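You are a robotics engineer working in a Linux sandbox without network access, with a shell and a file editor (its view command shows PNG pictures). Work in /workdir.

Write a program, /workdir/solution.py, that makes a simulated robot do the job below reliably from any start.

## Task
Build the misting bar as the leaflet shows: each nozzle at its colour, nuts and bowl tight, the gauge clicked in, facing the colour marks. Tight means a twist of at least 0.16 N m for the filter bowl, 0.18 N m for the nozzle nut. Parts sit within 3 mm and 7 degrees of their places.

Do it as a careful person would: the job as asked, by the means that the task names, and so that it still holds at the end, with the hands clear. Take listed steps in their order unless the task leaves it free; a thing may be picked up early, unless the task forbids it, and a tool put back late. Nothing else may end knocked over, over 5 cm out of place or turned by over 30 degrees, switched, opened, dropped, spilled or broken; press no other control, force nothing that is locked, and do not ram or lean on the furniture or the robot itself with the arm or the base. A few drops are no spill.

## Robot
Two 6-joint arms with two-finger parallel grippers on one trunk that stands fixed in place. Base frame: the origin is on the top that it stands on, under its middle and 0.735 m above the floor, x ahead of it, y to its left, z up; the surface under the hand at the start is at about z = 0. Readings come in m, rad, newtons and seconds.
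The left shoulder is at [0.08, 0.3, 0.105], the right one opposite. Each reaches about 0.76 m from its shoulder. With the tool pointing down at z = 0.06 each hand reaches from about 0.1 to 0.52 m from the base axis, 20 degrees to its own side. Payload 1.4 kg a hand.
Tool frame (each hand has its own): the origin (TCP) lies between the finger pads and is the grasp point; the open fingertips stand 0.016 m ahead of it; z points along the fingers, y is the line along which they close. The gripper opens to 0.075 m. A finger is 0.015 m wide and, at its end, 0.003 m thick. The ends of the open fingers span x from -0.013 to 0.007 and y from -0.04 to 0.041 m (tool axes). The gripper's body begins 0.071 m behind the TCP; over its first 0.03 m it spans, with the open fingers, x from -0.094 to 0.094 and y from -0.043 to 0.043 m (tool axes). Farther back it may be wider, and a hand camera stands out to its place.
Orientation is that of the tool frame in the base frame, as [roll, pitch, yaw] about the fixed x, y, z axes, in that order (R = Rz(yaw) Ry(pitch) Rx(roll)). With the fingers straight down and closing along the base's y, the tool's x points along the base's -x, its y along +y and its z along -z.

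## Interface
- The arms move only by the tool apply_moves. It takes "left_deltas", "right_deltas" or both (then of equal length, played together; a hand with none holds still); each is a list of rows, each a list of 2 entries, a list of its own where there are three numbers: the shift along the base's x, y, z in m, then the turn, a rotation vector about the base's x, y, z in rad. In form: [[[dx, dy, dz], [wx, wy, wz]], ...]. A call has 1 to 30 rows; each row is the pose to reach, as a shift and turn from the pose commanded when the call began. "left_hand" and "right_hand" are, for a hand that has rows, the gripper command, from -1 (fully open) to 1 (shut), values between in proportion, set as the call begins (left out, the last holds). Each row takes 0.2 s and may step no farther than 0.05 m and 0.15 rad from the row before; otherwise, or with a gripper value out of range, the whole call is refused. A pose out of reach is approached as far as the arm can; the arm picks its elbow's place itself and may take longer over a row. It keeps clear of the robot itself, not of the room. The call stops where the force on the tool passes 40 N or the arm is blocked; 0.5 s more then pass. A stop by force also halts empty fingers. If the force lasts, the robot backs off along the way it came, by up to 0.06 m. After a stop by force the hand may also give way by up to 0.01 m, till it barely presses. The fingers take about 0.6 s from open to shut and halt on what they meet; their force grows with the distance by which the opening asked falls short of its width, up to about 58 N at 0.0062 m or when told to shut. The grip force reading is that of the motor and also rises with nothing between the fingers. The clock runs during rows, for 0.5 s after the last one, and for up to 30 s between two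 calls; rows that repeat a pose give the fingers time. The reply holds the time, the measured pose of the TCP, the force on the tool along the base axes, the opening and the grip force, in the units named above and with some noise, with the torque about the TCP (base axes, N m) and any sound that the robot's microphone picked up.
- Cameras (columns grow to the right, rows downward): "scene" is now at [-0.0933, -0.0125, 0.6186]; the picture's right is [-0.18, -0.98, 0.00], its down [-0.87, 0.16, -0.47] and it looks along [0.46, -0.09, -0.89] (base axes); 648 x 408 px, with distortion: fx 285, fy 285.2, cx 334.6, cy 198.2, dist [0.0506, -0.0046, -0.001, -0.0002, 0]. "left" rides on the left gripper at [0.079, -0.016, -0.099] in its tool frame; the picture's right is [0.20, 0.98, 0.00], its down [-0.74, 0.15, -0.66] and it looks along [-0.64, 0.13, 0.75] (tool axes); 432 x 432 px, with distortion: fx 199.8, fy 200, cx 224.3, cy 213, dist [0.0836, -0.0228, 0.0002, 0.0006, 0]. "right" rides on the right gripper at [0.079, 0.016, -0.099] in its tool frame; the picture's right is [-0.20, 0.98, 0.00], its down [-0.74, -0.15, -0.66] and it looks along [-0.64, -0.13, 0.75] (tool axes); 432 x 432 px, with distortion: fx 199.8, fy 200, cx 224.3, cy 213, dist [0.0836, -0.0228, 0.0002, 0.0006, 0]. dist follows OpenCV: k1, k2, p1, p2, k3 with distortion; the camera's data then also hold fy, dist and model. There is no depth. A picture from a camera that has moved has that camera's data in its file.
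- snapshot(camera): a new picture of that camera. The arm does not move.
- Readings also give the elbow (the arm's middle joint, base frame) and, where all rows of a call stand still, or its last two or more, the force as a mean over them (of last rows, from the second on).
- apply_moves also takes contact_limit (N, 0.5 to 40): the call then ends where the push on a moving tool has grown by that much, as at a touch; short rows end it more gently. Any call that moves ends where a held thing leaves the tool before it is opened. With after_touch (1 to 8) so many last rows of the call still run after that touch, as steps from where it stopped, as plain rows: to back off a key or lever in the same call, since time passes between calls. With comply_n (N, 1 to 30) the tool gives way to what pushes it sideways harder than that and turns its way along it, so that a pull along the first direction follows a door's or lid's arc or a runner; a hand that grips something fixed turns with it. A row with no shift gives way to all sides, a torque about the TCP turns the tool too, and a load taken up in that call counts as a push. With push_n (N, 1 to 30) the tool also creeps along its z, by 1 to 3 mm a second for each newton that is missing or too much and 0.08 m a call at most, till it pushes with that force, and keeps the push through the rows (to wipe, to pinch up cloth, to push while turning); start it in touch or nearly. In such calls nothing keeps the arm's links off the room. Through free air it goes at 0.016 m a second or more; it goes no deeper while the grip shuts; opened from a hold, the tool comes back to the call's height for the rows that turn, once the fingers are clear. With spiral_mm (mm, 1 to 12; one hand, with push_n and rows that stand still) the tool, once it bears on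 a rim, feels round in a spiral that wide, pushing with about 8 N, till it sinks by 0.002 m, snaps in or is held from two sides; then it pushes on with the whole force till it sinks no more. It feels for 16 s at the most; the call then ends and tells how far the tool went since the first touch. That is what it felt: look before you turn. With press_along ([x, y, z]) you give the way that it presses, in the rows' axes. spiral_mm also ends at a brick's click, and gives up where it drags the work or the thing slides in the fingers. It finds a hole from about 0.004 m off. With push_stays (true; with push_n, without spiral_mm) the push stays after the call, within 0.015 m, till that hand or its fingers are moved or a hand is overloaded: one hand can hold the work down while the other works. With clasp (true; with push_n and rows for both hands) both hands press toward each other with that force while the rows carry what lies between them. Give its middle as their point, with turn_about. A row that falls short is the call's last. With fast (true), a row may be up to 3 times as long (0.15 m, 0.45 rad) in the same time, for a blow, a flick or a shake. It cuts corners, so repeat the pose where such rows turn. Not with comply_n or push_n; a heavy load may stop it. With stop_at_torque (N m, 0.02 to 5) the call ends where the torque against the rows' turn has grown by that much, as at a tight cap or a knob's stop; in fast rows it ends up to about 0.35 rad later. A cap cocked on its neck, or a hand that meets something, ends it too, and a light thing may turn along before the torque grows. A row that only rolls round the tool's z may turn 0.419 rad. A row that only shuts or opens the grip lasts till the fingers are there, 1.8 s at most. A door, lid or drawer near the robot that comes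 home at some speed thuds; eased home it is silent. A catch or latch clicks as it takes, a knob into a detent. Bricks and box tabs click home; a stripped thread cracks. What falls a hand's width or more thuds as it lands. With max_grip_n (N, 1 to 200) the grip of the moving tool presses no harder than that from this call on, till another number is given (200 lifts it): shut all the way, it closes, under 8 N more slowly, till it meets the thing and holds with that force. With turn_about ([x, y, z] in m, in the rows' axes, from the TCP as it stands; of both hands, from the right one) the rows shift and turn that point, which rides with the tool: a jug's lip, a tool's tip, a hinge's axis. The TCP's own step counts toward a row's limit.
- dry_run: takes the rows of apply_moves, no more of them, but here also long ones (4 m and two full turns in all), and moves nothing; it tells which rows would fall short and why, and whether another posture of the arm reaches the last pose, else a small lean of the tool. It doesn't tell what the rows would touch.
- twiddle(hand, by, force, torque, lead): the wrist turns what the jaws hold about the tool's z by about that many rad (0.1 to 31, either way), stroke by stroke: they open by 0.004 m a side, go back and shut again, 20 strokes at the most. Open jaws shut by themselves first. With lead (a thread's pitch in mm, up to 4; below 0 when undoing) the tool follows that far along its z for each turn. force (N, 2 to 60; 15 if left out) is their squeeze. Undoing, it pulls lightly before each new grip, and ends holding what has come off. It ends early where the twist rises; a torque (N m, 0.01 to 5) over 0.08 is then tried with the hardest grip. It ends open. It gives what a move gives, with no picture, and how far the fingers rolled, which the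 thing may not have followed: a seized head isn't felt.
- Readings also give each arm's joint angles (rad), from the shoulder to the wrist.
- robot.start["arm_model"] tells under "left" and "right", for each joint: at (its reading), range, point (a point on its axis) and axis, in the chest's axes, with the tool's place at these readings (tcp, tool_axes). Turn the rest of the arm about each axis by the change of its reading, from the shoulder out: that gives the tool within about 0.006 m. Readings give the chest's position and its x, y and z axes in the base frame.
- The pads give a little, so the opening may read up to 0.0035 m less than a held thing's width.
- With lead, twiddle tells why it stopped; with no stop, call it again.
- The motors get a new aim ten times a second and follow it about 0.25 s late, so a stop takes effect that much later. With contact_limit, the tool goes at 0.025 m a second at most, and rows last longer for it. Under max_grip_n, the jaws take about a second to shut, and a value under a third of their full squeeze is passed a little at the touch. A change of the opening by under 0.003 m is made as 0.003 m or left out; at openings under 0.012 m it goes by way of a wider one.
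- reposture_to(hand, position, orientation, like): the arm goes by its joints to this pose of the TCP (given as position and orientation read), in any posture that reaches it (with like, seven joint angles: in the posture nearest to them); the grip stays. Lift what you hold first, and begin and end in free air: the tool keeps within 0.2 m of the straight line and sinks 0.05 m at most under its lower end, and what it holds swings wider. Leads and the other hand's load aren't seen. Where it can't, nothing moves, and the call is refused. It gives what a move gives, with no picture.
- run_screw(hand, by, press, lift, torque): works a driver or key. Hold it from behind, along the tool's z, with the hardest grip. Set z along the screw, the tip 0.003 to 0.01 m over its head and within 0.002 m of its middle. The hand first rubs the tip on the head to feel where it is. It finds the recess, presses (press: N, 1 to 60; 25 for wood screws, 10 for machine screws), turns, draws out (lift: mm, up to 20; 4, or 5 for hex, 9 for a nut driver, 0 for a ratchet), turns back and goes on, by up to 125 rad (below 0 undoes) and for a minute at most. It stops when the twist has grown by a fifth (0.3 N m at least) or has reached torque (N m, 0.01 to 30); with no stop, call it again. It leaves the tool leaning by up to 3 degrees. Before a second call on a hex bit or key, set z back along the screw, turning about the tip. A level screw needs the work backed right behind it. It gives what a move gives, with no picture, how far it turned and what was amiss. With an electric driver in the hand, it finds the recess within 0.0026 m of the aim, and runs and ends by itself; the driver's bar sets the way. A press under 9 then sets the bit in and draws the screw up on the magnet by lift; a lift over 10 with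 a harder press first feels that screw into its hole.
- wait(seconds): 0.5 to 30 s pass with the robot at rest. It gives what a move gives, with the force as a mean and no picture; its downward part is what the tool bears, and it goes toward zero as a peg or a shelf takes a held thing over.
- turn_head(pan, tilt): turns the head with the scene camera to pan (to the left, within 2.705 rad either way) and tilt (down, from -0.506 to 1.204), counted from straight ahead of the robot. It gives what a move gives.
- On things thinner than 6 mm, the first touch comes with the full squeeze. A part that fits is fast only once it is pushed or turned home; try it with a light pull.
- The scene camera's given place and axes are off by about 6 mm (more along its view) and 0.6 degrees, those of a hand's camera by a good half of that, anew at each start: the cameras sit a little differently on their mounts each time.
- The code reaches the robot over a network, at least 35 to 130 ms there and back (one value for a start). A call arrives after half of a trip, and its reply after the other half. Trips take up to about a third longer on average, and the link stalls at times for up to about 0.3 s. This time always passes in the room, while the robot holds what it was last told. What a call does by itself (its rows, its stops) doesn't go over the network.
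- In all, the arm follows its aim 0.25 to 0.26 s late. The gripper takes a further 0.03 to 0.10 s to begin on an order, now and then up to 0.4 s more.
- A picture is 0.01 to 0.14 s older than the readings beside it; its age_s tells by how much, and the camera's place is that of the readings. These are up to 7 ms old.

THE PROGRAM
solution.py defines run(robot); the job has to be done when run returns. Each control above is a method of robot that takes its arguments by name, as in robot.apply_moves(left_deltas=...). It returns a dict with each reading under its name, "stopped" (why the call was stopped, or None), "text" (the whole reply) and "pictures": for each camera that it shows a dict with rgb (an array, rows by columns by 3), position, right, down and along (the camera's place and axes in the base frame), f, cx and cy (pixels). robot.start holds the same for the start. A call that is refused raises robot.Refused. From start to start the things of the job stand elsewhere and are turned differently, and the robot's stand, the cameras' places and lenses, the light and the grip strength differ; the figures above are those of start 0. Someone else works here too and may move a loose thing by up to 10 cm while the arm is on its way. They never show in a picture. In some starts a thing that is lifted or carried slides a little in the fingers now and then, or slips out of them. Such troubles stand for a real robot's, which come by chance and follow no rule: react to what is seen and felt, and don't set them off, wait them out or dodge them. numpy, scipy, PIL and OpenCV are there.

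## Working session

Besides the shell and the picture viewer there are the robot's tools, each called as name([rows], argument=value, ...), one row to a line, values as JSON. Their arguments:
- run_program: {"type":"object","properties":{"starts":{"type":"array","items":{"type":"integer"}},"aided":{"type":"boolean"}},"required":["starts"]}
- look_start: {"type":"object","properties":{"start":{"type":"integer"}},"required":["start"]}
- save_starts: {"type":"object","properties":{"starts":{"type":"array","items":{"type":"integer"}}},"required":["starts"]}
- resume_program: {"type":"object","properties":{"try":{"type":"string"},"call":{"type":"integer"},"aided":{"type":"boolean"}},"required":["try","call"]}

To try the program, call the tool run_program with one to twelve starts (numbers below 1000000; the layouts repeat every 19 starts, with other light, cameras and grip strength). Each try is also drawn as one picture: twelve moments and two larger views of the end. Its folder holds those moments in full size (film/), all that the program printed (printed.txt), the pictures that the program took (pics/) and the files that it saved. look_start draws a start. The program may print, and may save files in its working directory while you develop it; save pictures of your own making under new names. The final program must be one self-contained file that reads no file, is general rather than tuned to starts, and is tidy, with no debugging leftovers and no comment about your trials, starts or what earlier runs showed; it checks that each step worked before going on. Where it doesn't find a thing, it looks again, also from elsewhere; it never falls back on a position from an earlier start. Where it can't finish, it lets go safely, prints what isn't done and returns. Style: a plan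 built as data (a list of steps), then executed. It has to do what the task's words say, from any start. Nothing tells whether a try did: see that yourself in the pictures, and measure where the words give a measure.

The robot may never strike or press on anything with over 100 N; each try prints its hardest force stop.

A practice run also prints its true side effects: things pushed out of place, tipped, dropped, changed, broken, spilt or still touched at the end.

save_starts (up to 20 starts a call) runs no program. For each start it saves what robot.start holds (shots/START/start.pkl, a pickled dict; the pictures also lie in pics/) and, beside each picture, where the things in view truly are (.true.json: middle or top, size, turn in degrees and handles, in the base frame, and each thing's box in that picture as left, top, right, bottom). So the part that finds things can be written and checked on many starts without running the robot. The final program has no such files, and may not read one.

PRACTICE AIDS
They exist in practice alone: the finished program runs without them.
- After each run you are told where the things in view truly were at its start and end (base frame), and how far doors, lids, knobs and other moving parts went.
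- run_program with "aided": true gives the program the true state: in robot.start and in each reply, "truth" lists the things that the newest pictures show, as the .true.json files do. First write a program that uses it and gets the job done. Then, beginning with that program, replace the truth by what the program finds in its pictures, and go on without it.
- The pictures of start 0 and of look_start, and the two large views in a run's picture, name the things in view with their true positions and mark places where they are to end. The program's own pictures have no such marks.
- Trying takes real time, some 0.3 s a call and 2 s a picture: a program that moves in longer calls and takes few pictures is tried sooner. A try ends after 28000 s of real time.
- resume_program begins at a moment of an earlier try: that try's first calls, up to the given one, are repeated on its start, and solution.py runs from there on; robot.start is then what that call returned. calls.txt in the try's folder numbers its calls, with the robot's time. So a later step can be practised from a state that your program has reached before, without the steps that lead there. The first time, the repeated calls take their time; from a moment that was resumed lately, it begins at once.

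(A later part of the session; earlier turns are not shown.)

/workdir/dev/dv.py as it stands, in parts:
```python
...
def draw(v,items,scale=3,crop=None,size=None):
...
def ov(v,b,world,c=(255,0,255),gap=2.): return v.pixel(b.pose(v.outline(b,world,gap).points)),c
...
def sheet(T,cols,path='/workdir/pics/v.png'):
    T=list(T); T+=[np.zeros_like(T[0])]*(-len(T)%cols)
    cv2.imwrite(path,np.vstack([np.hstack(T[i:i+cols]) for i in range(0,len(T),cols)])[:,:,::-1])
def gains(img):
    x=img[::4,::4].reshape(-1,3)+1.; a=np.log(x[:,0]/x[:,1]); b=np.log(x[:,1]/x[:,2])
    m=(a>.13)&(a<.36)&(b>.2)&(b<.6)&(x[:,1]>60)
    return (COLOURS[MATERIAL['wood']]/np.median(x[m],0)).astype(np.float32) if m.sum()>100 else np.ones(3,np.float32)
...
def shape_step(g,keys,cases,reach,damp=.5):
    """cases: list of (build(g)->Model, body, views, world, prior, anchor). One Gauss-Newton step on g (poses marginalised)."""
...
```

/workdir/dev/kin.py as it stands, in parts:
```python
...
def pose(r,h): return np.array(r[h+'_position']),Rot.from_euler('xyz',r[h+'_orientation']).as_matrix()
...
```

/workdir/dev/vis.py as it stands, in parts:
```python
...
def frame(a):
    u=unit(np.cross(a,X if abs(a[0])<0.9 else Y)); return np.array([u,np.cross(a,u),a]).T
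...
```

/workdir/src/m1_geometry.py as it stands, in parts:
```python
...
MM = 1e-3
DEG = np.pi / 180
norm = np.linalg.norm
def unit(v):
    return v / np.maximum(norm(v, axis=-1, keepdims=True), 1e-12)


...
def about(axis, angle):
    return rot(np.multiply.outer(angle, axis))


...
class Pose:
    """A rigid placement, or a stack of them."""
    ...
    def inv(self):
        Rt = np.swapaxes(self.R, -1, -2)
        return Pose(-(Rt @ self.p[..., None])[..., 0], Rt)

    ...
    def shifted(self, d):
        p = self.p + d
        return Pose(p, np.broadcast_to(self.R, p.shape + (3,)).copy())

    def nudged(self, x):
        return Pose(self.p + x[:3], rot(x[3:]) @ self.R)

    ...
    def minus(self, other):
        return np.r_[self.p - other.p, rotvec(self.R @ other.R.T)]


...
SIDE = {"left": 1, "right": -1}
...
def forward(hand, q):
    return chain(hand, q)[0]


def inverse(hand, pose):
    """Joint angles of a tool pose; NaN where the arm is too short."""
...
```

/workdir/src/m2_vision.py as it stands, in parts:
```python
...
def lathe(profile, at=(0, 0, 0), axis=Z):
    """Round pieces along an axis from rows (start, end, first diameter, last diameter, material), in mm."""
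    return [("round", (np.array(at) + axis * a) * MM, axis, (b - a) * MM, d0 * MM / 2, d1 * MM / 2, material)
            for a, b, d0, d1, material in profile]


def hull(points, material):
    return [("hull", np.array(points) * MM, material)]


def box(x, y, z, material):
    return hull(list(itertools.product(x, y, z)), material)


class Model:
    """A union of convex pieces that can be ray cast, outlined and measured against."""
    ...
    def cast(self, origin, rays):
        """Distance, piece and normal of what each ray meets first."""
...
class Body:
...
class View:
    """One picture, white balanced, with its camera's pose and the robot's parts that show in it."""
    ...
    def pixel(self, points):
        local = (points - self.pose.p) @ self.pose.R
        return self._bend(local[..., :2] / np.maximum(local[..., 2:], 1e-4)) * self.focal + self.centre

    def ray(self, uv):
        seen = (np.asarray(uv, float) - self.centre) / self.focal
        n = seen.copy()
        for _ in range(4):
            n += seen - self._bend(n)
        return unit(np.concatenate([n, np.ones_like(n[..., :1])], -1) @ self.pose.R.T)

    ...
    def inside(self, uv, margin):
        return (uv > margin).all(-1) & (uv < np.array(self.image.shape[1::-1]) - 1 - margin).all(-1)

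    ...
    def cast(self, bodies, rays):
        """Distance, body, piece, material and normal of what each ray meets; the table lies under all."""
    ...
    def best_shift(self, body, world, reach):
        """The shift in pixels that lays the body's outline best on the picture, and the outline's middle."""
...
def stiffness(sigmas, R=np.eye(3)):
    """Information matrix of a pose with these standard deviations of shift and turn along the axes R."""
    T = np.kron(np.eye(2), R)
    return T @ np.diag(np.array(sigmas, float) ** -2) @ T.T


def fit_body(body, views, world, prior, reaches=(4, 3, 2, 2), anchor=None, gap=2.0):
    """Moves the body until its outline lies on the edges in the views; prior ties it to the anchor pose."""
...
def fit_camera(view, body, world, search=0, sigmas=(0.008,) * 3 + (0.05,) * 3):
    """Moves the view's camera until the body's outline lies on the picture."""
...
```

View /workdir/pics/v.png

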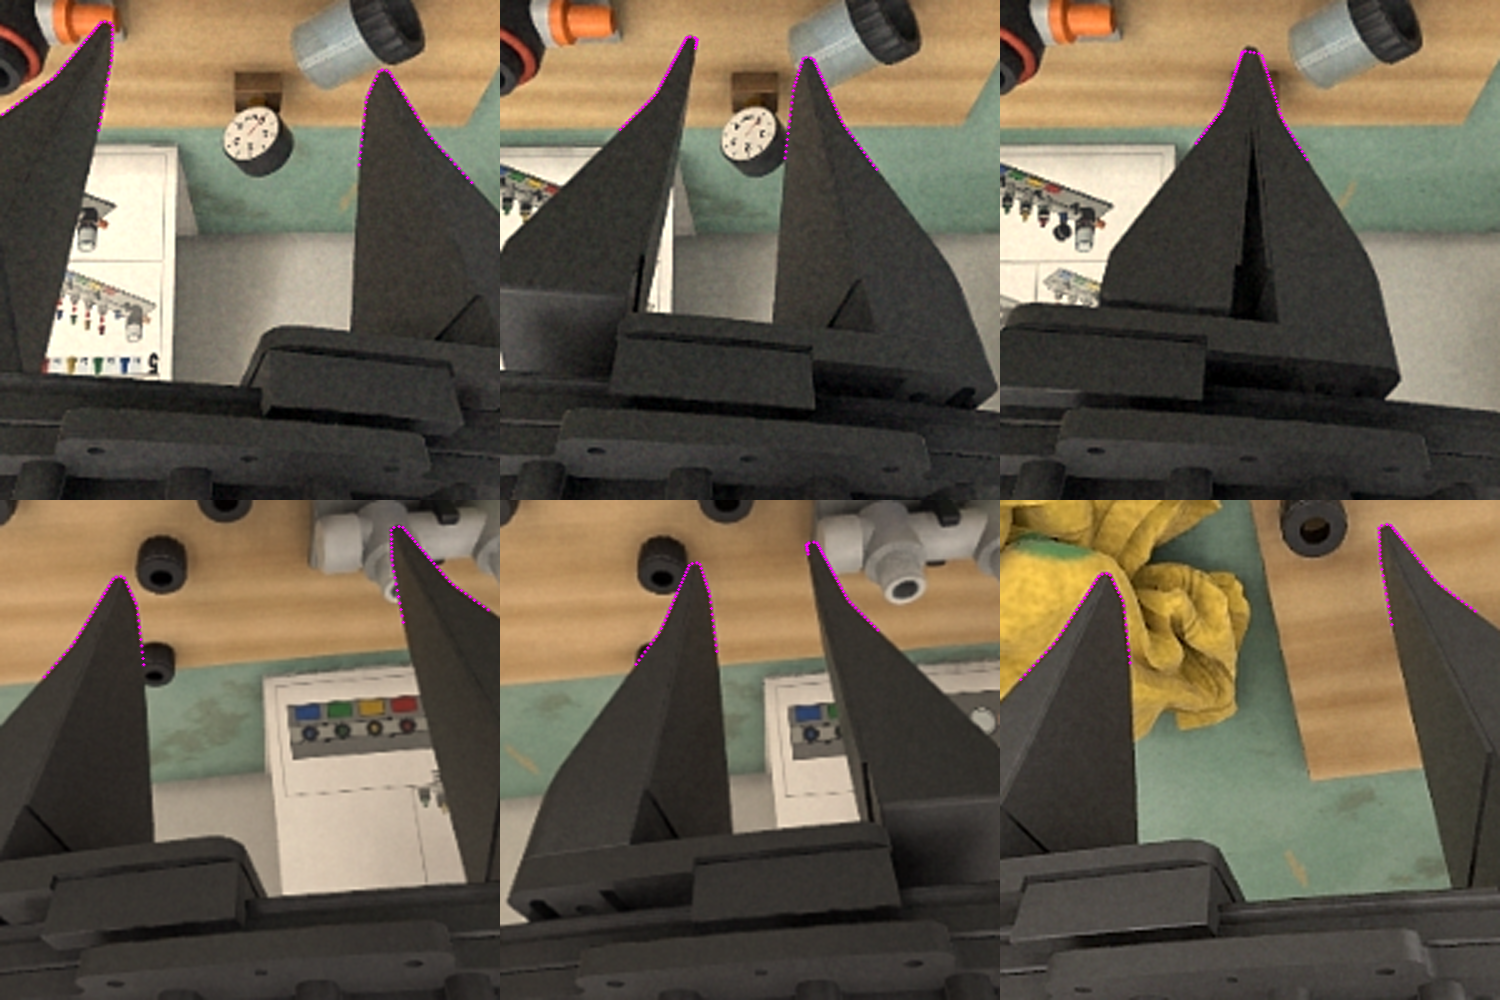

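```bash
cd /workdir/src; cat > m3_models.py <<'E'
from m2_vision import *  # dev

# ---------------------------------------------------------------- the kit (mm)

BOARD_TOP = 9 * MM
MARKS = ("red", "yellow", "green", "blue")
PORT_Y = (0, -56, -112, -168)
PORT_TOP, GAUGE_Y, GAUGE_TOP, FILTER_Y = 78.8, 60, 74.3, 128


def bar_model(marks=MARKS):
    """The bar, with its origin on the table under the nozzle port next to the gauge port."""
    pieces = box((-50.4, 39), (-201.3, 177.8), (11, 19), "plate")
    pieces += lathe([(-201.3, -184, 29.2, 29.2, "pipe"), (-184, 158, 25.1, 25.1, "pipe"),
                     (158, 164, 23.8, 23.8, "orange"), (164, 186, 17.8, 13.2, "orange")], (0, 0, 42.9), Y)
    for y, colour in zip(PORT_Y, marks):
        pieces += box((-47.1, -23.2), (y - 21, y + 21), (19, 19.1), colour)
        pieces += lathe([(31, 60.6, 26.8, 30, "pipe"), (60.6, PORT_TOP, 18.9, 18.9, "pipe"),
                         (PORT_TOP, PORT_TOP + 0.05, 12.2, 12.2, "bore")], (0, y, 0))
    pieces += lathe([(45, 59.1, 21.7, 21.7, "pipe"), (59.1, GAUGE_TOP, 17.7, 17.7, "blue"),
                     (GAUGE_TOP, GAUGE_TOP + 0.05, 8.5, 8.5, "pit")], (0, GAUGE_Y, 0))
    pieces += lathe([(22.3, 65.5, 45.3, 48.9, "black"), (65.5, 66.9, 44.7, 46.1, "seal"),
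                     (66.9, PORT_TOP, 34.6, 34.6, "black"), (PORT_TOP, PORT_TOP + 0.05, 24.6, 24.6, "pit")],
                    (0, FILTER_Y, 0))
    for y, x in itertools.product((88, -28, -140), ((-16.5, -2.5), (2.5, 16.5))):
        pieces += box(x, (y - 4.4, y + 4.4), (19, 47.9), "black")
    return Model(pieces)


def finger_model(width):
    """The two fingers at this opening, in the tool frame."""
    sections = [[(x, y, 16) for x in (-4.4, 6.4) for y in (0, 2.6)],
                [(x, y, -10.7) for x in (-31, 6.7) for y in (0.3, 7.2)],
                [(-56, 2.4, -36), (-56, 17, -36), (6.8, 3.6, -36), (6.8, 17.5, -36)]]
    return Model([piece for side in (-1, 1) for near, far in zip(sections, sections[1:])
                  for piece in hull([(x, side * (width / MM / 2 + y), z) for x, y, z in near + far], "finger")])


def palm_model(width):
    """A generous stand-in for the rest of the gripper, whose look in the pictures is ignored."""
    w = width / MM / 2
    pieces = box((-96, 6), (-62, 62), (-150, -62), "unknown")
    for s in (-1, 1):
        pieces += hull([(x, s * (w + y), z) for x, z, top in ((-57, -35.5, 19), (8, -35.5, 19), (-90, -68, 34), (12, -68, 34))
                        for y in (1, top)], "unknown")
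    return Model(pieces)
E
cat > m4_rig.py <<'E'
from m3_models import *  # dev

# ---------------------------------------------------------------- calibration of an arm

class Rig:
    """What lies between an arm's readings and the truth, learnt from its own pictures."""

    # Joint zeros, base shift, camera shift and turn on its mount, finger shift.
    SIGMA = np.r_[0.02, 0.02, 0.02, 0.05, 0.05, 0.05, [0.015] * 3, [0.0035] * 3, [0.005] * 3, [0.001] * 3]
    FLOOR = np.diag(np.r_[[0.3 * MM] * 3, [0.1 * DEG] * 3] ** 2)

    def __init__(self, hand, mount):
        self.hand, self.mount = hand, mount
        self.x = np.zeros(len(self.SIGMA))

    def _flange(self, q, x):
        return forward(self.hand, q + x[:6]).shifted(x[6:9])

    def camera(self, q, x=None):
        x = self.x if x is None else x
        return self._flange(q, x) @ self.mount.nudged(x[9:15])

    def tool(self, q, x=None):
        x = self.x if x is None else x
        return self._flange(q, x) @ Pose(x[15:])

    def joints(self, pose):
        """The joint readings at which the tool truly has this pose."""
        return inverse(self.hand, (pose @ Pose(-self.x[15:])).shifted(-self.x[6:9])) - self.x[:6]

    def solve(self, sightings, fingers):
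        """sightings: (joints, camera pose, its information); fingers: (tool origin in camera axes, information)."""
        def root(information, floor):
            blur = np.linalg.inv(information + 1e2 * np.eye(len(floor))) + floor
            return np.linalg.cholesky(np.linalg.inv(blur)).T

        q = np.array([s[0] for s in sightings])
        roots = [root(s[2], self.FLOOR) for s in sightings] + [root(f[1], np.eye(3) * (0.8 * MM) ** 2) for f in fingers]

        def misses(x):
            cameras = self.camera(q, x)
            tool = self.mount.nudged(x[9:15]).inv(x[15:])
            off = [cameras[i].minus(s[1]) for i, s in enumerate(sightings)] + [tool - f[0] for f in fingers]
            return [r @ d for r, d in zip(roots, off)]

        for step in range(8):
            now = misses(self.x)
            weight = np.concatenate([np.full(len(m), 1 / (1 + m @ m / 16) if step > 1 else 1.0) for m in now])
            miss = np.concatenate(now)
            J = np.stack([np.concatenate(misses(self.x + 1e-6 * e)) - miss for e in np.eye(len(self.x))], 1) / 1e-6
            information = J.T @ (J * weight[:, None]) + np.diag(self.SIGMA**-2)
            self.x = self.x - np.linalg.solve(information, J.T @ (weight * miss) + self.x / self.SIGMA**2)
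        return np.array([norm(m) for m in misses(self.x)])
E
cat > ../dev/f2.py <<'E'
# calibrate starts 0..3 from logged views; store calibrated views
from dv import *
from m4_rig import *
def rd(r,h): return Pose(r[h+'_position'],Rotation.from_euler('xyz',r[h+'_orientation']).as_matrix())
BAR={0:(.376,-.008),1:(.376,-.058),2:(.326,-.058),3:(.326,.042)}
board=Model(box((-186,144),(-442,418),(0,9),'wood')); BM=bar_model(); out=[]
for s in range(4):
  st=pickle.load(open(f'/workdir/shots/{s}/start.pkl','rb')); bar=Body(BM,Pose(np.r_[BAR[s],0])); W=[bar,Body(board,bar.pose)]
  L=[e for run in [f'004_start{s}']+(['003_start0'] if s==0 else []) for e in pickle.load(open(f'/workdir/runs/{run}/log.pkl','rb'))]
  for h in SIDE:
    rig=Rig(h,rd(st,h).inv@View(st['pictures'][h]).pose); V=[]
    for e in L:
        if e['cam']!=h: continue
        v=View(e['pic'],gains(e['pic']['rgb'])); v.q=inverse(h,v.pose@rig.mount.inv); v.w=e['r'][h+'_width']; v.tag=e['tag']; v.truth=e['truth']; v.s=s; v.h=h; V.append(v)
    def seat(v): v.pose=rig.camera(v.q); T=rig.tool(v.q); v.robot=[Body(finger_model(v.w),T),Body(palm_model(v.w),T)]
    for rnd in range(2):
        S=[];F=[];Q=[]
        for v in V:
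            seat(v)
            if v.w>.07:
                b=v.robot[0]; a=b.pose
                if not rnd and not S: sh,m=v.best_shift(b,W,10); b.pose=a.shifted((v.ray(m+sh)-v.ray(m))*.125)
                f=fit_body(b,[v],W,stiffness([.003]*3+[.002]*3),anchor=a)
                if f.quality>.5: F.append((v.pose.inv(b.pose.p),v.pose.R.T@f.information[:3,:3]@v.pose.R))
            if v.tag in('bar','cal','mid'):
                f=fit_camera(v,bar,W,search=0 if rnd else 32); Q.append(f.quality)
                if f.quality>.45 and f.count>100:
                    S.append((v.q,v.pose,f.information))
                    if not rnd: rig.solve(S,F)
        m=rig.solve(S,F)
    print(s,h[0],'q',np.array(Q).round(2),'miss',m[:len(S)].round(1),m[len(S):].max().round(1),len(F)); print('   dq',np.degrees(rig.x[:6]).round(2),'base',(rig.x[6:9]*1e3).round(1),'cam',(rig.x[9:12]*1e3).round(1),np.degrees(rig.x[12:15]).round(2),'fing',(rig.x[15:]*1e3).round(1))
    for v in V: seat(v); v.image=v.image.astype(np.float16)
    out+=[v for v in V if v.tag not in('fric','grip')]
pickle.dump(out,open('views.pkl','wb'))
E
cd ../dev; export OMP_NUM_THREADS=1; time python3 f2.py
```

```text
0 l q [0.68 0.68 0.79 0.79 0.75 0.72 0.7  0.82 0.8  0.72 0.81 0.79 0.73 0.77 0.73 0.75 0.64 0.75 0.76] miss [1.1 3.5 3.6 3.2 4.8 2.8 5.1 3.9 4.7 2.5 3.7 2.8 3.6 4.3 5.  3.3 3.7 4.8 3. ] 0.3 38
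   dq [ 0.64  0.35  0.08 -0.28  2.63 -1.6 ] base [-1.6 -3.9  1.1] cam [ 0.4  0.  -4.7] [-0.31 -0.03  0.  ] fing [-0.9  0.2 -1.8]
0 r q [0.66 0.64 0.65 0.77 0.69 0.71 0.74 0.71 0.68 0.66 0.67 0.61 0.72 0.67 0.72 0.73 0.69 0.37 0.6  0.61 0.67 0.55] miss [4.3 3.  2.  3.2 2.5 1.9 3.2 1.8 4.1 5.5 2.5 1.5 4.4 1.2 3.7 7.2 4.6 3.7 6.1 2.5 5.7] 1.1 45
   dq [-0.51  0.18  0.72  2.71 -1.47  1.26] base [12.4 -1.5  0.9] cam [ 1.3 -1.  -2.5] [-0.1   0.19  0.04] fing [-1.4 -0.1 -1.1]
1 l q [0.62 0.62 0.63 0.63 0.66 0.63 0.6  0.63 0.62 0.63 0.65 0.55 0.6  0.5 ] miss [3.3 1.6 3.8 1.6 3.6 3.4 3.4 3.2 5.6 1.8 4.1 6.  1.7 2.3] 0.3 24
   dq [-0.03 -0.18  0.81  2.09  2.26 -1.25] base [ 9.6 -7.1 -2.4] cam [-0.9  4.6  1.1] [-0.04  0.36 -0.06] fing [-0.4  0.2 -2. ]
1 r q [0.69 0.68 0.6  0.62 0.65 0.66 0.64 0.61 0.66 0.64 0.64 0.72 0.56 0.67] miss [1.8 4.9 1.6 3.6 2.8 2.8 2.3 5.  2.3 3.8 2.4 3.2 2.8 2.3] 0.6 24
   dq [-0.02  0.16 -0.63 -1.    1.3   0.09] base [-8.1  3.  -1.9] cam [ 3.2  0.3 -8.2] [ 0.2   0.02 -0.03] fing [-1.7  0.5 -1.6]
2 l q [0.64 0.67 0.62 0.6  0.56 0.64 0.61 0.63 0.61 0.58 0.61 0.61 0.64 0.62] miss [2.  1.6 1.6 1.3 2.1 1.5 2.6 2.1 3.8 1.7 2.8 3.1 6.6 1.4] 0.2 24
   dq [ 0.81  0.09  0.45  1.72  1.93 -0.32] base [10.4 -0.8  1.3] cam [-1.1  1.1  0.3] [ 0.23  0.01 -0.03] fing [-0.1  0.3 -0.8]
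2 r q [0.64 0.7  0.62 0.76 0.63 0.69 0.65 0.68 0.66 0.61 0.57 0.6  0.65 0.59] miss [1.3 3.7 1.8 2.4 4.2 2.9 2.6 2.3 2.5 1.7 4.  3.6 4.2 2.3] 0.9 24
   dq [ 0.65  0.15  0.28  2.82  1.5  -0.74] base [12.3 -0.2 -1.4] cam [-0.5  3.5 -2.4] [ 0.25  0.11 -0.13] fing [-1.5  1.2 -2. ]
3 l q [0.64 0.62 0.6  0.6  0.56 0.47 0.54 0.59 0.55 0.59 0.58 0.58 0.57 0.61] miss [2.  6.2 4.8 2.7 3.6 5.6 4.2 4.  6.  3.8 1.6 2.4 4.4 5.3] 0.4 24
   dq [-0.33  0.46  0.12 -1.61  0.44  5.23] base [-8.7  3.6  0.5] cam [-2.2  1.4 -1.1] [-0.34 -0.11  0.05] fing [-0.9 -1.9 -1.1]
3 r q [0.64 0.51 0.57 0.6  0.6  0.63 0.62 0.55 0.53 0.52 0.58 0.62 0.65 0.61] miss [3.  5.2 1.7 2.3 5.2 5.9 3.8 1.5 2.2 2.4 2.6 2.3 5.3 1.8] 1.2 24
   dq [-0.06 -0.21  0.26 -0.79  0.08 -4.09] base [-1.8  2.4 -2.6] cam [-4.9  1.9  0.2] [ 0.56  0.49 -0.15] fing [-0.9  1.1 -2.4]
real	1m32.302s
user	1m30.549s
sys	0m2.017s
```

```bash
cd /workdir/dev; cat > f3.py <<'E'
# fixtures + parts shape fit
from dv import *
from m4_rig import *
V=pickle.load(open('views.pkl','rb'))
for v in V: v.image=v.image.astype(np.float32)
BAR={0:(.376,-.008),1:(.376,-.058),2:(.326,-.058),3:(.326,.042)}; BM=bar_model()
g=dict(bx0=-186.,bx1=144.,by0=-442.,by1=418.,nx0=-146.,nx1=-116.,ny0=-410.,ny1=-215.,nz=21.,nhx=-131.,nhy=-237.,nhp=50.,nhd=7.5,
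 sx0=-146.,sx1=-116.,sy0=193.,sy1=385.,sz=27.,shx=-131.,shy=213.,shp=50.,shd=12.,kx0=74.,kx1=104.,ky0=243.,ky1=273.,kz=24.,khd=9.)
if os.path.exists('bg.json'): g.update(json.load(open('bg.json')))
def board(g):
    G=type('g',(),g); p=box((G.bx0,G.bx1),(G.by0,G.by1),(0,9),'wood')+box((G.nx0,G.nx1),(G.ny0,G.ny1),(9,G.nz),'rack')+box((G.sx0,G.sx1),(G.sy0,G.sy1),(9,G.sz),'rack')+box((G.kx0,G.kx1),(G.ky0,G.ky1),(9,G.kz),'rack')
    for i in range(4): p+=lathe([(G.nz,G.nz+.05,G.nhd,G.nhd,'hole')],(G.nhx,G.nhy-i*G.nhp,0))+lathe([(G.sz,G.sz+.05,G.shd,G.shd,'hole')],(G.shx,G.shy+i*G.shp,0))
    p+=lathe([(G.kz,G.kz+.05,G.khd,G.khd,'hole')],((G.kx0+G.kx1)/2,(G.ky0+G.ky1)/2,0))
    return Model(p)
if __name__=='__main__':
    cases=[]
    for v in V:
        P=Pose(np.r_[BAR[v.s],0]); b=Body(board(g),P); cases.append((board,b,[v],[Body(BM,P)],stiffness([.0004]*3+[.001]*3),P))
    for reach in eval(sys.argv[1]):
        Q,sd=shape_step(g,list(g),cases,reach,.2)
    print(np.percentile(Q,[10,50,90]),{k:(round(x,1),round(s,2)) for (k,x),s in zip(g.items(),sd)}); json.dump(g,open('bg.json','w'))
    pick=[c for c in cases if c[2][0].tag in('str','noz','gauge')]; pick=[pick[i] for i in (0,2,3,4,5,7)]
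    sheet([draw(c[2][0],[ov(c[2][0],c[1],c[3])],crop=(224,150,170),size=520) for c in pick],3)
E
export OMP_NUM_THREADS=1; time python3 f3.py '[10,8,8,6,6,4]'
```

```text
[0.302 0.623 0.816] {'bx0': (-185.7, np.float64(0.07)), 'bx1': (142.2, np.float64(0.08)), 'by0': (-441.2, np.float64(0.19)), 'by1': (417.8, np.float64(0.24)), 'nx0': (-143.0, np.float64(0.08)), 'nx1': (-118.7, np.float64(0.09)), 'ny0': (-403.6, np.float64(0.21)), 'ny1': (-221.4, np.float64(0.13)), 'nz': (21.1, np.float64(0.08)), 'nhx': (-131.1, np.float64(0.08)), 'nhy': (-237.5, np.float64(0.14)), 'nhp': (50.0, np.float64(0.06)), 'nhd': (6.6, np.float64(0.06)), 'sx0': (-142.6, np.float64(0.11)), 'sx1': (-118.6, np.float64(0.11)), 'sy0': (197.4, np.float64(0.13)), 'sy1': (378.5, np.float64(1.47)), 'sz': (29.7, np.float64(0.12)), 'shx': (-130.7, np.float64(0.1)), 'shy': (213.4, np.float64(0.13)), 'shp': (50.2, np.float64(0.09)), 'shd': (12.2, np.float64(0.08)), 'kx0': (77.0, np.float64(0.14)), 'kx1': (100.4, np.float64(0.18)), 'ky0': (242.0, np.float64(0.14)), 'ky1': (273.9, np.float64(0.18)), 'kz': (26.1, np.float64(0.12)), 'khd': (9.7, np.float64(0.31))}
real	0m20.729s
user	0m20.393s
sys	0m0.284s
```

View /workdir/pics/v.png

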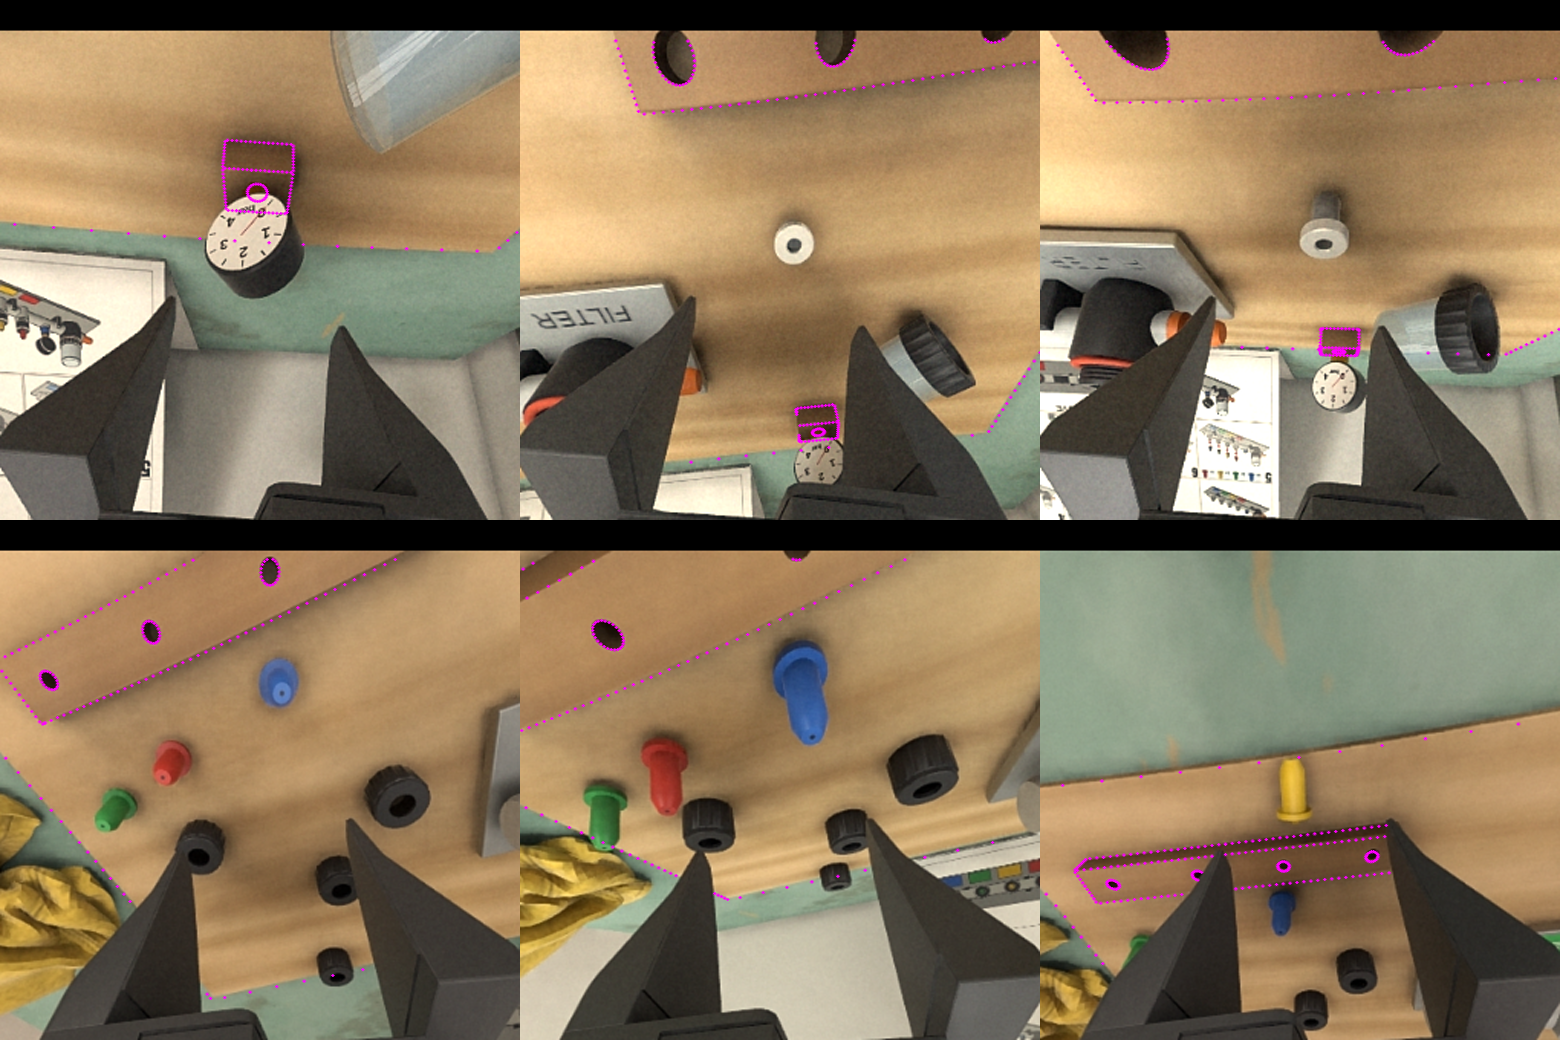

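```bash
cd /workdir/src; python3 - <<'E'
s=open('m3_models.py').read()
s=s.replace('''def finger_model(width):''','''def board_model():
    """The work board with its two racks and the gauge's block, in the frame of a bar that lies in its middle."""
    pieces = box((-186, 143.5), (-441.5, 418), (0, 9), "wood")
    for first, top, hole in ((-387.5, 21, 6.6), (213.5, 29.5, 12.2)):
        pieces += box((-143, -119), (first - 16, first + 166), (9, top), "rack")
        for i in range(4):
            pieces += lathe([(top, top + 0.05, hole, hole, "hole")], (-131, first + 50 * i, 0))
    x, y, top = BLOCK_HOLE
    pieces += box((x - 12, x + 12), (y - 16, y + 16), (9, top), "rack")
    return Model(pieces + lathe([(top, top + 0.05, 9.7, 9.7, "hole")], (x, y, 0)))


def finger_model(width):''').replace('''74.3, 128
''','''74.3, 128
BLOCK_HOLE = (88.8, 258, 26)
''')
open('m3_models.py','w').write(s)
E
cd ../dev; cat > f4.py <<'E'
from dv import *
from m4_rig import *
from functools import lru_cache
V=pickle.load(open('views.pkl','rb'))
for v in V: v.image=v.image.astype(np.float32)
BAR={0:(.376,-.008),1:(.376,-.058),2:(.326,-.058),3:(.326,.042)}; BM=bar_model(); BD=board_model()
PG=dict(strainer=dict(d0=8.,z0=2.,bd=10.5,fz=16.,top=21.,fd=18.,hd=7.),nozzle=dict(sd=5.5,sz=3.5,fz=6.5,fd=18.,bd=11.5,cz=24.,td=7.,top=31.),
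 nut=dict(d=27.5,cz=17.,td=24.,top=21.,hd=13.,bot=0.),screen=dict(d=22.5,b1=4.,b2=24.,b3=29.,b4=49.,top=53.,bd=23.),
 bowl=dict(rd=48.5,rz=17.,d0=41.,d1=40.,top=60.,hd=36.),gauge=dict(sd=8.,sz=14.,hd=13.,cz=44.,d=42.,x0=-10.,x1=10.,dd=38.))
if os.path.exists('pg.json'):
    for k,x in json.load(open('pg.json')).items(): PG[k].update(x)
@lru_cache(None)
def builder(kind,col=None):
    def build(g):
        G=type('g',(),g)
        if kind=='strainer': return Model(lathe([(0,G.z0,G.d0,G.bd,'gauze'),(G.z0,G.fz,G.bd,G.bd,'gauze'),(G.fz,G.top,G.fd,G.fd,'white'),(G.top,G.top+.05,G.hd,G.hd,'bore')]))
        if kind=='nozzle': return Model(lathe([(0,G.sz,G.sd,G.sd,col),(G.sz,G.fz,G.fd,G.fd,col),(G.fz,G.cz,G.bd,G.bd,col),(G.cz,G.top,G.bd,G.td,col)]))
        if kind=='nut': return Model(lathe([(G.bot,G.cz,G.d,G.d,'black'),(G.cz,G.top,G.d,G.td,'black'),(G.top,G.top+.05,G.hd,G.hd,'pit')]))
        if kind=='screen': return Model(lathe([(0,G.b1,G.bd,G.bd,'band'),(G.b1,G.b2,G.d,G.d,'mesh'),(G.b2,G.b3,G.bd,G.bd,'band'),(G.b3,G.b4,G.d,G.d,'mesh'),(G.b4,G.top-.5,G.bd,G.bd,'band'),(G.top-.5,G.top,G.d,G.d,'mesh')]))
        if kind=='bowl': return Model(lathe([(-.05,0,G.hd,G.hd,'pit'),(0,G.rz,G.rd,G.rd,'black'),(G.rz,G.top,G.d0,G.d1,'glass')]))
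        if kind=='gauge': return Model(lathe([(0,G.sz,G.sd,G.sd,'brass'),(G.sz,25,G.hd,G.hd,'brass')])+lathe([(G.x0-.05,G.x0,G.dd,G.dd,'white'),(G.x0,G.x1,G.d,G.d,'black')],(0,0,G.cz),X))
    return build
KIND={'thimble strainer':'strainer','nozzle nut':'nut','filter screen':'screen','filter bowl':'bowl','pressure gauge':'gauge'}
cases={k:[] for k in PG}
for s in range(4):
    T={}
    for v in V:
        if v.s==s:
            for t in v.truth or []: T[t['name'],tuple(t['centre'])]=t
    P=Pose(np.r_[BAR[s],0]); W=[Body(BM,P),Body(BD,P)]; B=[]
    for (n,c),t in T.items():
        kind=KIND.get(n,'nozzle' if 'mist nozzle' in n else None)
        if not kind or any(norm(np.array(c)-b.c)<.004 for b in B): continue
        bd=builder(kind,n.split()[0] if kind=='nozzle' else None); M=bd(PG[kind]); H=t['size'][2]; c=np.array(c)
        VV=[v for v in V if v.s==s and v.inside(v.pixel(c),20) and 0.05<(c-v.pose.p)@v.pose.R[:,2] and norm(c-v.pose.p)<.3 and v.cast(v.robot+W,unit(c-v.pose.p)[None])[0][0]>norm(c-v.pose.p)]
        if not VV: continue
        best=None
        for yaw in (range(0,360,15) if t['tilt']>3 or kind=='gauge' else [0]):
            R=about(Z,yaw*DEG)@about(Y,-t['tilt']*DEG*(1 if kind=='gauge' else -1)); b=Body(M,Pose(c-R@Z*H/2,R))
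            f=fit_body(b,VV[:4],W,stiffness([.001]*3+[.01,.01,.1]),(4,3)); sc=f.quality*f.count
            if best is None or sc>best[0]: best=(sc,b)
        b=best[1]; b.c=c; B.append(b); b.kind=kind; b.bd=bd; b.VV=VV; b.lying=t['tilt']>3
        fit_body(b,VV,W,stiffness([.001]*3+[.02 if b.lying else .001]*2+[.1]),(3,2))
    for b in B:
        for v in b.VV:
            a=Pose(b.pose.p if b.lying or b.kind=='gauge' else np.r_[b.pose.p[:2],0 if b.c[2]<.015 else .017 if (b.kind=='nozzle' and b.c[2]>.03) else .009],b.pose.R)
            cases[b.kind].append((b.bd,Body(b.model,a),[v],W+[o for o in B if o is not b],stiffness([.0007]*3+[.02 if b.lying else .003]*2+[.02]),a))
T=[]
for kind,C in cases.items():
    g=PG[kind]; keys=[k for k in g if k not in('bot',)]
    for reach in (3,2.5,2,2,2): Q,sd=shape_step(g,keys,C,reach,1.)
    print(kind,len(C),np.percentile(Q,[10,50,90]).round(2),' '.join(f'{k}={g[k]:.1f}({s:.2f})' for k,s in zip(keys,sd)))
    C.sort(key=lambda c:norm(c[1].pose.p-c[2][0].pose.p))
    for c in C[:3]+[C[len(C)//3],C[len(C)//2],C[-1]]:
        v=c[2][0]; b=c[1]; mid=b.pose(b.model.points.mean(0)); im=draw(v,[ov(v,b,c[3])],crop=(*v.pixel(mid),b.model.radius*.7*200/((mid-v.pose.p)@v.pose.R[:,2])+5),size=250); T.append(im[::-1,::-1])
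json.dump(PG,open('pg.json','w')); sheet(T,6)
E
export OMP_NUM_THREADS=1; time python3 f4.py
```

```text
strainer 8 [0.53 0.8  0.95] d0=6.9(0.86) z0=1.5(0.57) bd=10.0(0.40) fz=16.4(0.37) top=20.4(0.33) fd=17.8(0.10) hd=6.5(0.13)
nozzle 21 [0.43 0.73 0.81] sd=4.6(0.59) sz=3.7(0.19) fz=6.7(0.18) fd=17.8(0.07) bd=11.7(0.07) cz=25.2(0.23) td=7.0(0.10) top=30.7(0.17)
nut 34 [0.19 0.94 0.99] d=29.2(0.07) cz=16.6(0.22) td=26.8(0.12) top=19.6(0.12) hd=12.8(0.07)
screen 5 [0.38 0.43 0.5 ] d=22.4(0.16) b1=6.5(0.64) b2=25.2(0.43) b3=29.9(0.40) b4=47.8(0.38) top=53.4(0.40) bd=22.9(0.24)
bowl 7 [0.44 0.65 0.74] rd=48.9(0.17) rz=15.5(0.11) d0=42.7(0.33) d1=40.3(0.36) top=57.8(0.25) hd=36.8(0.30)
gauge 8 [0.68 0.79 0.89] sd=8.0(1.00) sz=13.0(0.44) hd=13.9(0.54) cz=43.4(0.32) d=41.5(0.15) x0=-9.9(0.32) x1=10.4(0.37) dd=38.1(0.14)
real	0m9.360s
user	0m9.089s
sys	0m0.236s
```

View /workdir/pics/v.png

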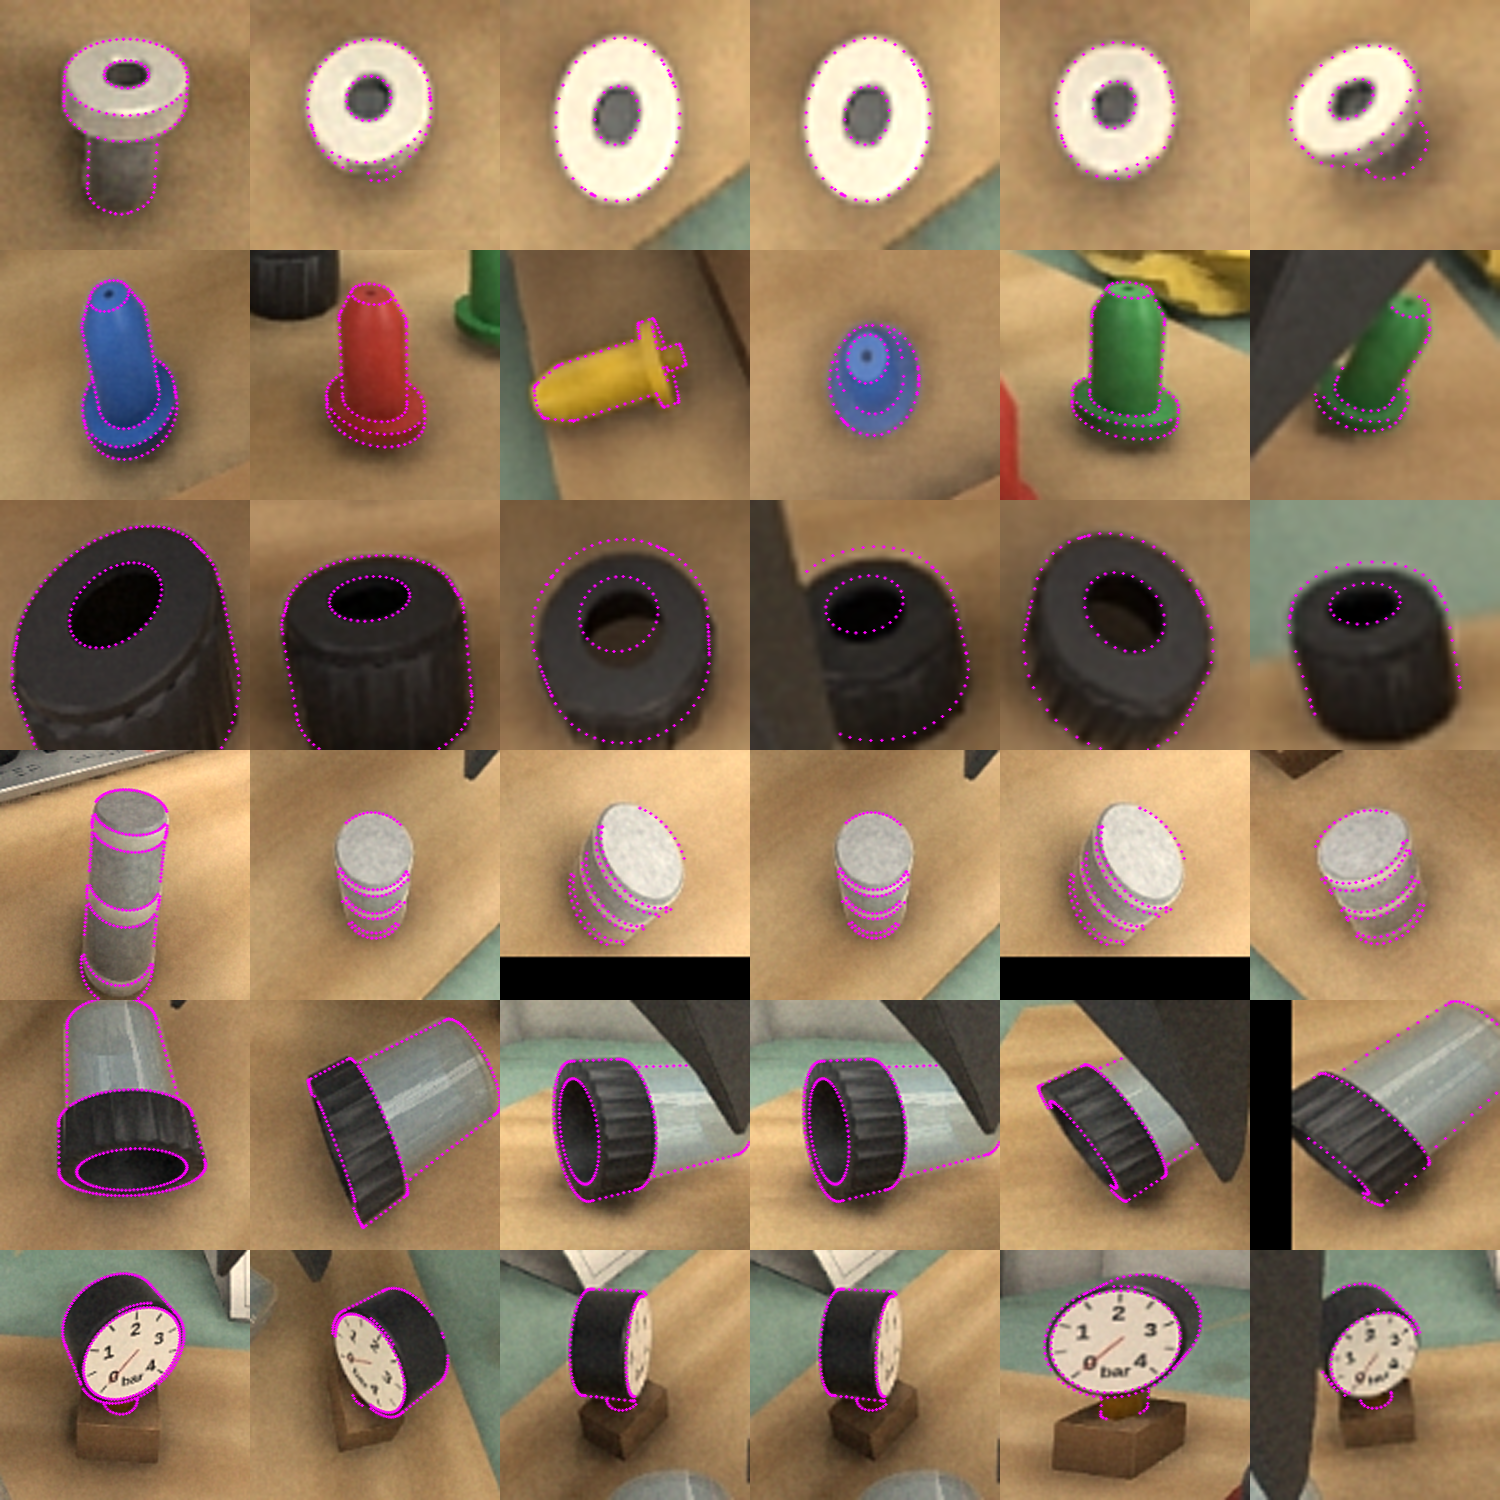

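```bash
cd /workdir/dev; cat > f5.py <<'E'
from dv import *
for run in ('003_start0','004_start1','004_start3'):
    L=pickle.load(open(f'/workdir/runs/{run}/log.pkl','rb'))
    for h in ('left','right'):
        o=[]
        for e in L:
            if e['cam']==h and e['tag']not in('fric','grip'):
                im=e['pic']['rgb']; g=gains(im); o.append(np.r_[g[1],g[0]/g[1],g[2]/g[1],im.mean(),im[395:425,170:230].mean()])
        o=np.array(o); print(run,h); print(o.T.round(2))
E
python3 f5.py
```

```text
003_start0 left
[[  1.23   1.21   1.22   1.27   1.1    1.15   1.09   1.24   1.3    1.32   1.09   1.09   1.25   1.14]
 [  1.09   1.09   1.09   1.08   1.09   1.1    1.09   1.09   1.08   1.07   1.09   1.09   1.1    1.09]
 [  0.86   0.86   0.88   0.86   0.87   0.88   0.89   0.87   0.86   0.88   0.86   0.87   0.87   0.86]
 [104.18 101.71 107.83 103.55 126.03 118.38 115.65 109.1  102.56 108.58 125.99 127.79 116.49 118.44]
 [ 40.78  32.12  39.66  38.68  48.26  40.99  37.7   45.96  44.02  34.33  48.33  48.38  30.55  42.48]]
003_start0 right
[[  1.05   0.99   1.01   1.06   1.2    1.19   0.98   1.12   1.18   1.03   1.04   0.97   1.01   0.99   1.06   0.93]
 [  1.06   1.05   1.05   1.06   1.04   1.03   1.05   1.04   1.     1.05   1.05   1.04   1.05   1.05   1.05   1.05]
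 [  0.92   0.9    0.92   0.91   0.93   0.92   0.91   0.91   0.92   0.91   0.92   0.91   0.91   0.9    0.92   0.91]
 [114.5  116.97 123.55 109.13 110.99 110.97 115.17 106.33 110.21 112.15 112.3  114.97 109.7  115.13 108.16 130.43]
 [ 60.37  64.78  64.15  55.86  54.75  61.82  62.63  68.34  67.21  69.52  69.12  53.78  64.12  72.27  64.22  79.04]]
004_start1 left
[[  1.15   1.06   1.07   1.17   1.13   1.11   1.01   1.13   1.2    1.27   1.16   1.3    0.98   1.13]
 [  1.06   1.06   1.05   1.05   1.06   1.05   1.05   1.05   1.04   1.04   1.06   1.04   1.06   1.06]
 [  1.     1.01   1.     1.     1.01   1.     0.99   1.     1.     1.02   1.     0.99   1.     1.  ]
 [109.45 124.33 114.63 113.05 109.89 117.56 116.27 105.74 112.31  92.95 114.09 111.04 118.16 122.04]
 [ 65.49  92.65  83.5   80.35  91.47  48.14  95.74  79.58  60.14  49.4   81.56  79.78  74.51  66.27]]
004_start1 right
[[  1.01   1.01   1.05   1.11   1.1    1.08   1.09   1.05   1.06   1.07   0.99   1.21   1.01   1.09]
 [  1.06   1.07   1.08   1.06   1.07   1.07   1.07   1.07   1.07   1.06   1.07   1.05   1.07   1.07]
 [  1.     1.     0.99   0.98   1.     1.     1.01   1.     1.01   1.     1.     0.98   0.99   1.  ]
 [127.81 123.95 112.95 114.19 112.2  112.83 116.79 124.49 115.63 118.46 118.68 115.26 131.93 112.21]
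 [ 91.57  99.19  75.78  88.23  79.68  83.3   79.34  81.85  85.9   86.48  90.09  85.47  93.62  83.95]]
004_start3 left
[[  1.16   1.11   0.99   1.12   1.     0.95   1.09   0.94   1.26   1.04   1.02   1.     1.08   1.26]
 [  0.98   1.     0.99   0.99   1.01   1.     0.98   1.     0.97   1.     1.     1.01   1.     0.98]
 [  1.     1.     1.     1.01   1.     1.01   1.01   1.     1.03   1.02   1.02   1.     1.01   1.03]
 [130.43 111.33 129.4  120.87 123.73 128.48 129.26 136.74 122.61 119.54 120.3  132.01 118.66 103.46]
 [ 70.87  68.58  90.53  62.53  94.04  74.19  77.9   96.54  56.77  97.73  91.05 108.97  72.85  60.88]]
004_start3 right
[[  1.09   1.16   1.13   1.11   1.32   1.19   1.32   1.11   1.35   1.17   1.17   1.27   1.23   1.22]
 [  1.05   1.05   1.04   1.04   1.03   1.06   1.04   1.05   1.03   1.05   1.05   1.05   1.04   1.03]
 [  0.98   0.98   0.96   0.97   0.98   0.95   0.98   0.97   0.99   0.96   0.98   0.95   0.97   0.97]
 [113.11 109.68 109.22 111.91 106.87 108.18  95.31 112.64 108.37 105.6  108.02 101.12 100.75 112.03]
 [ 51.76  47.5   44.7   48.62  46.99  41.41  36.83  55.35  35.56  38.02  48.3   39.32  46.19  53.29]]
```

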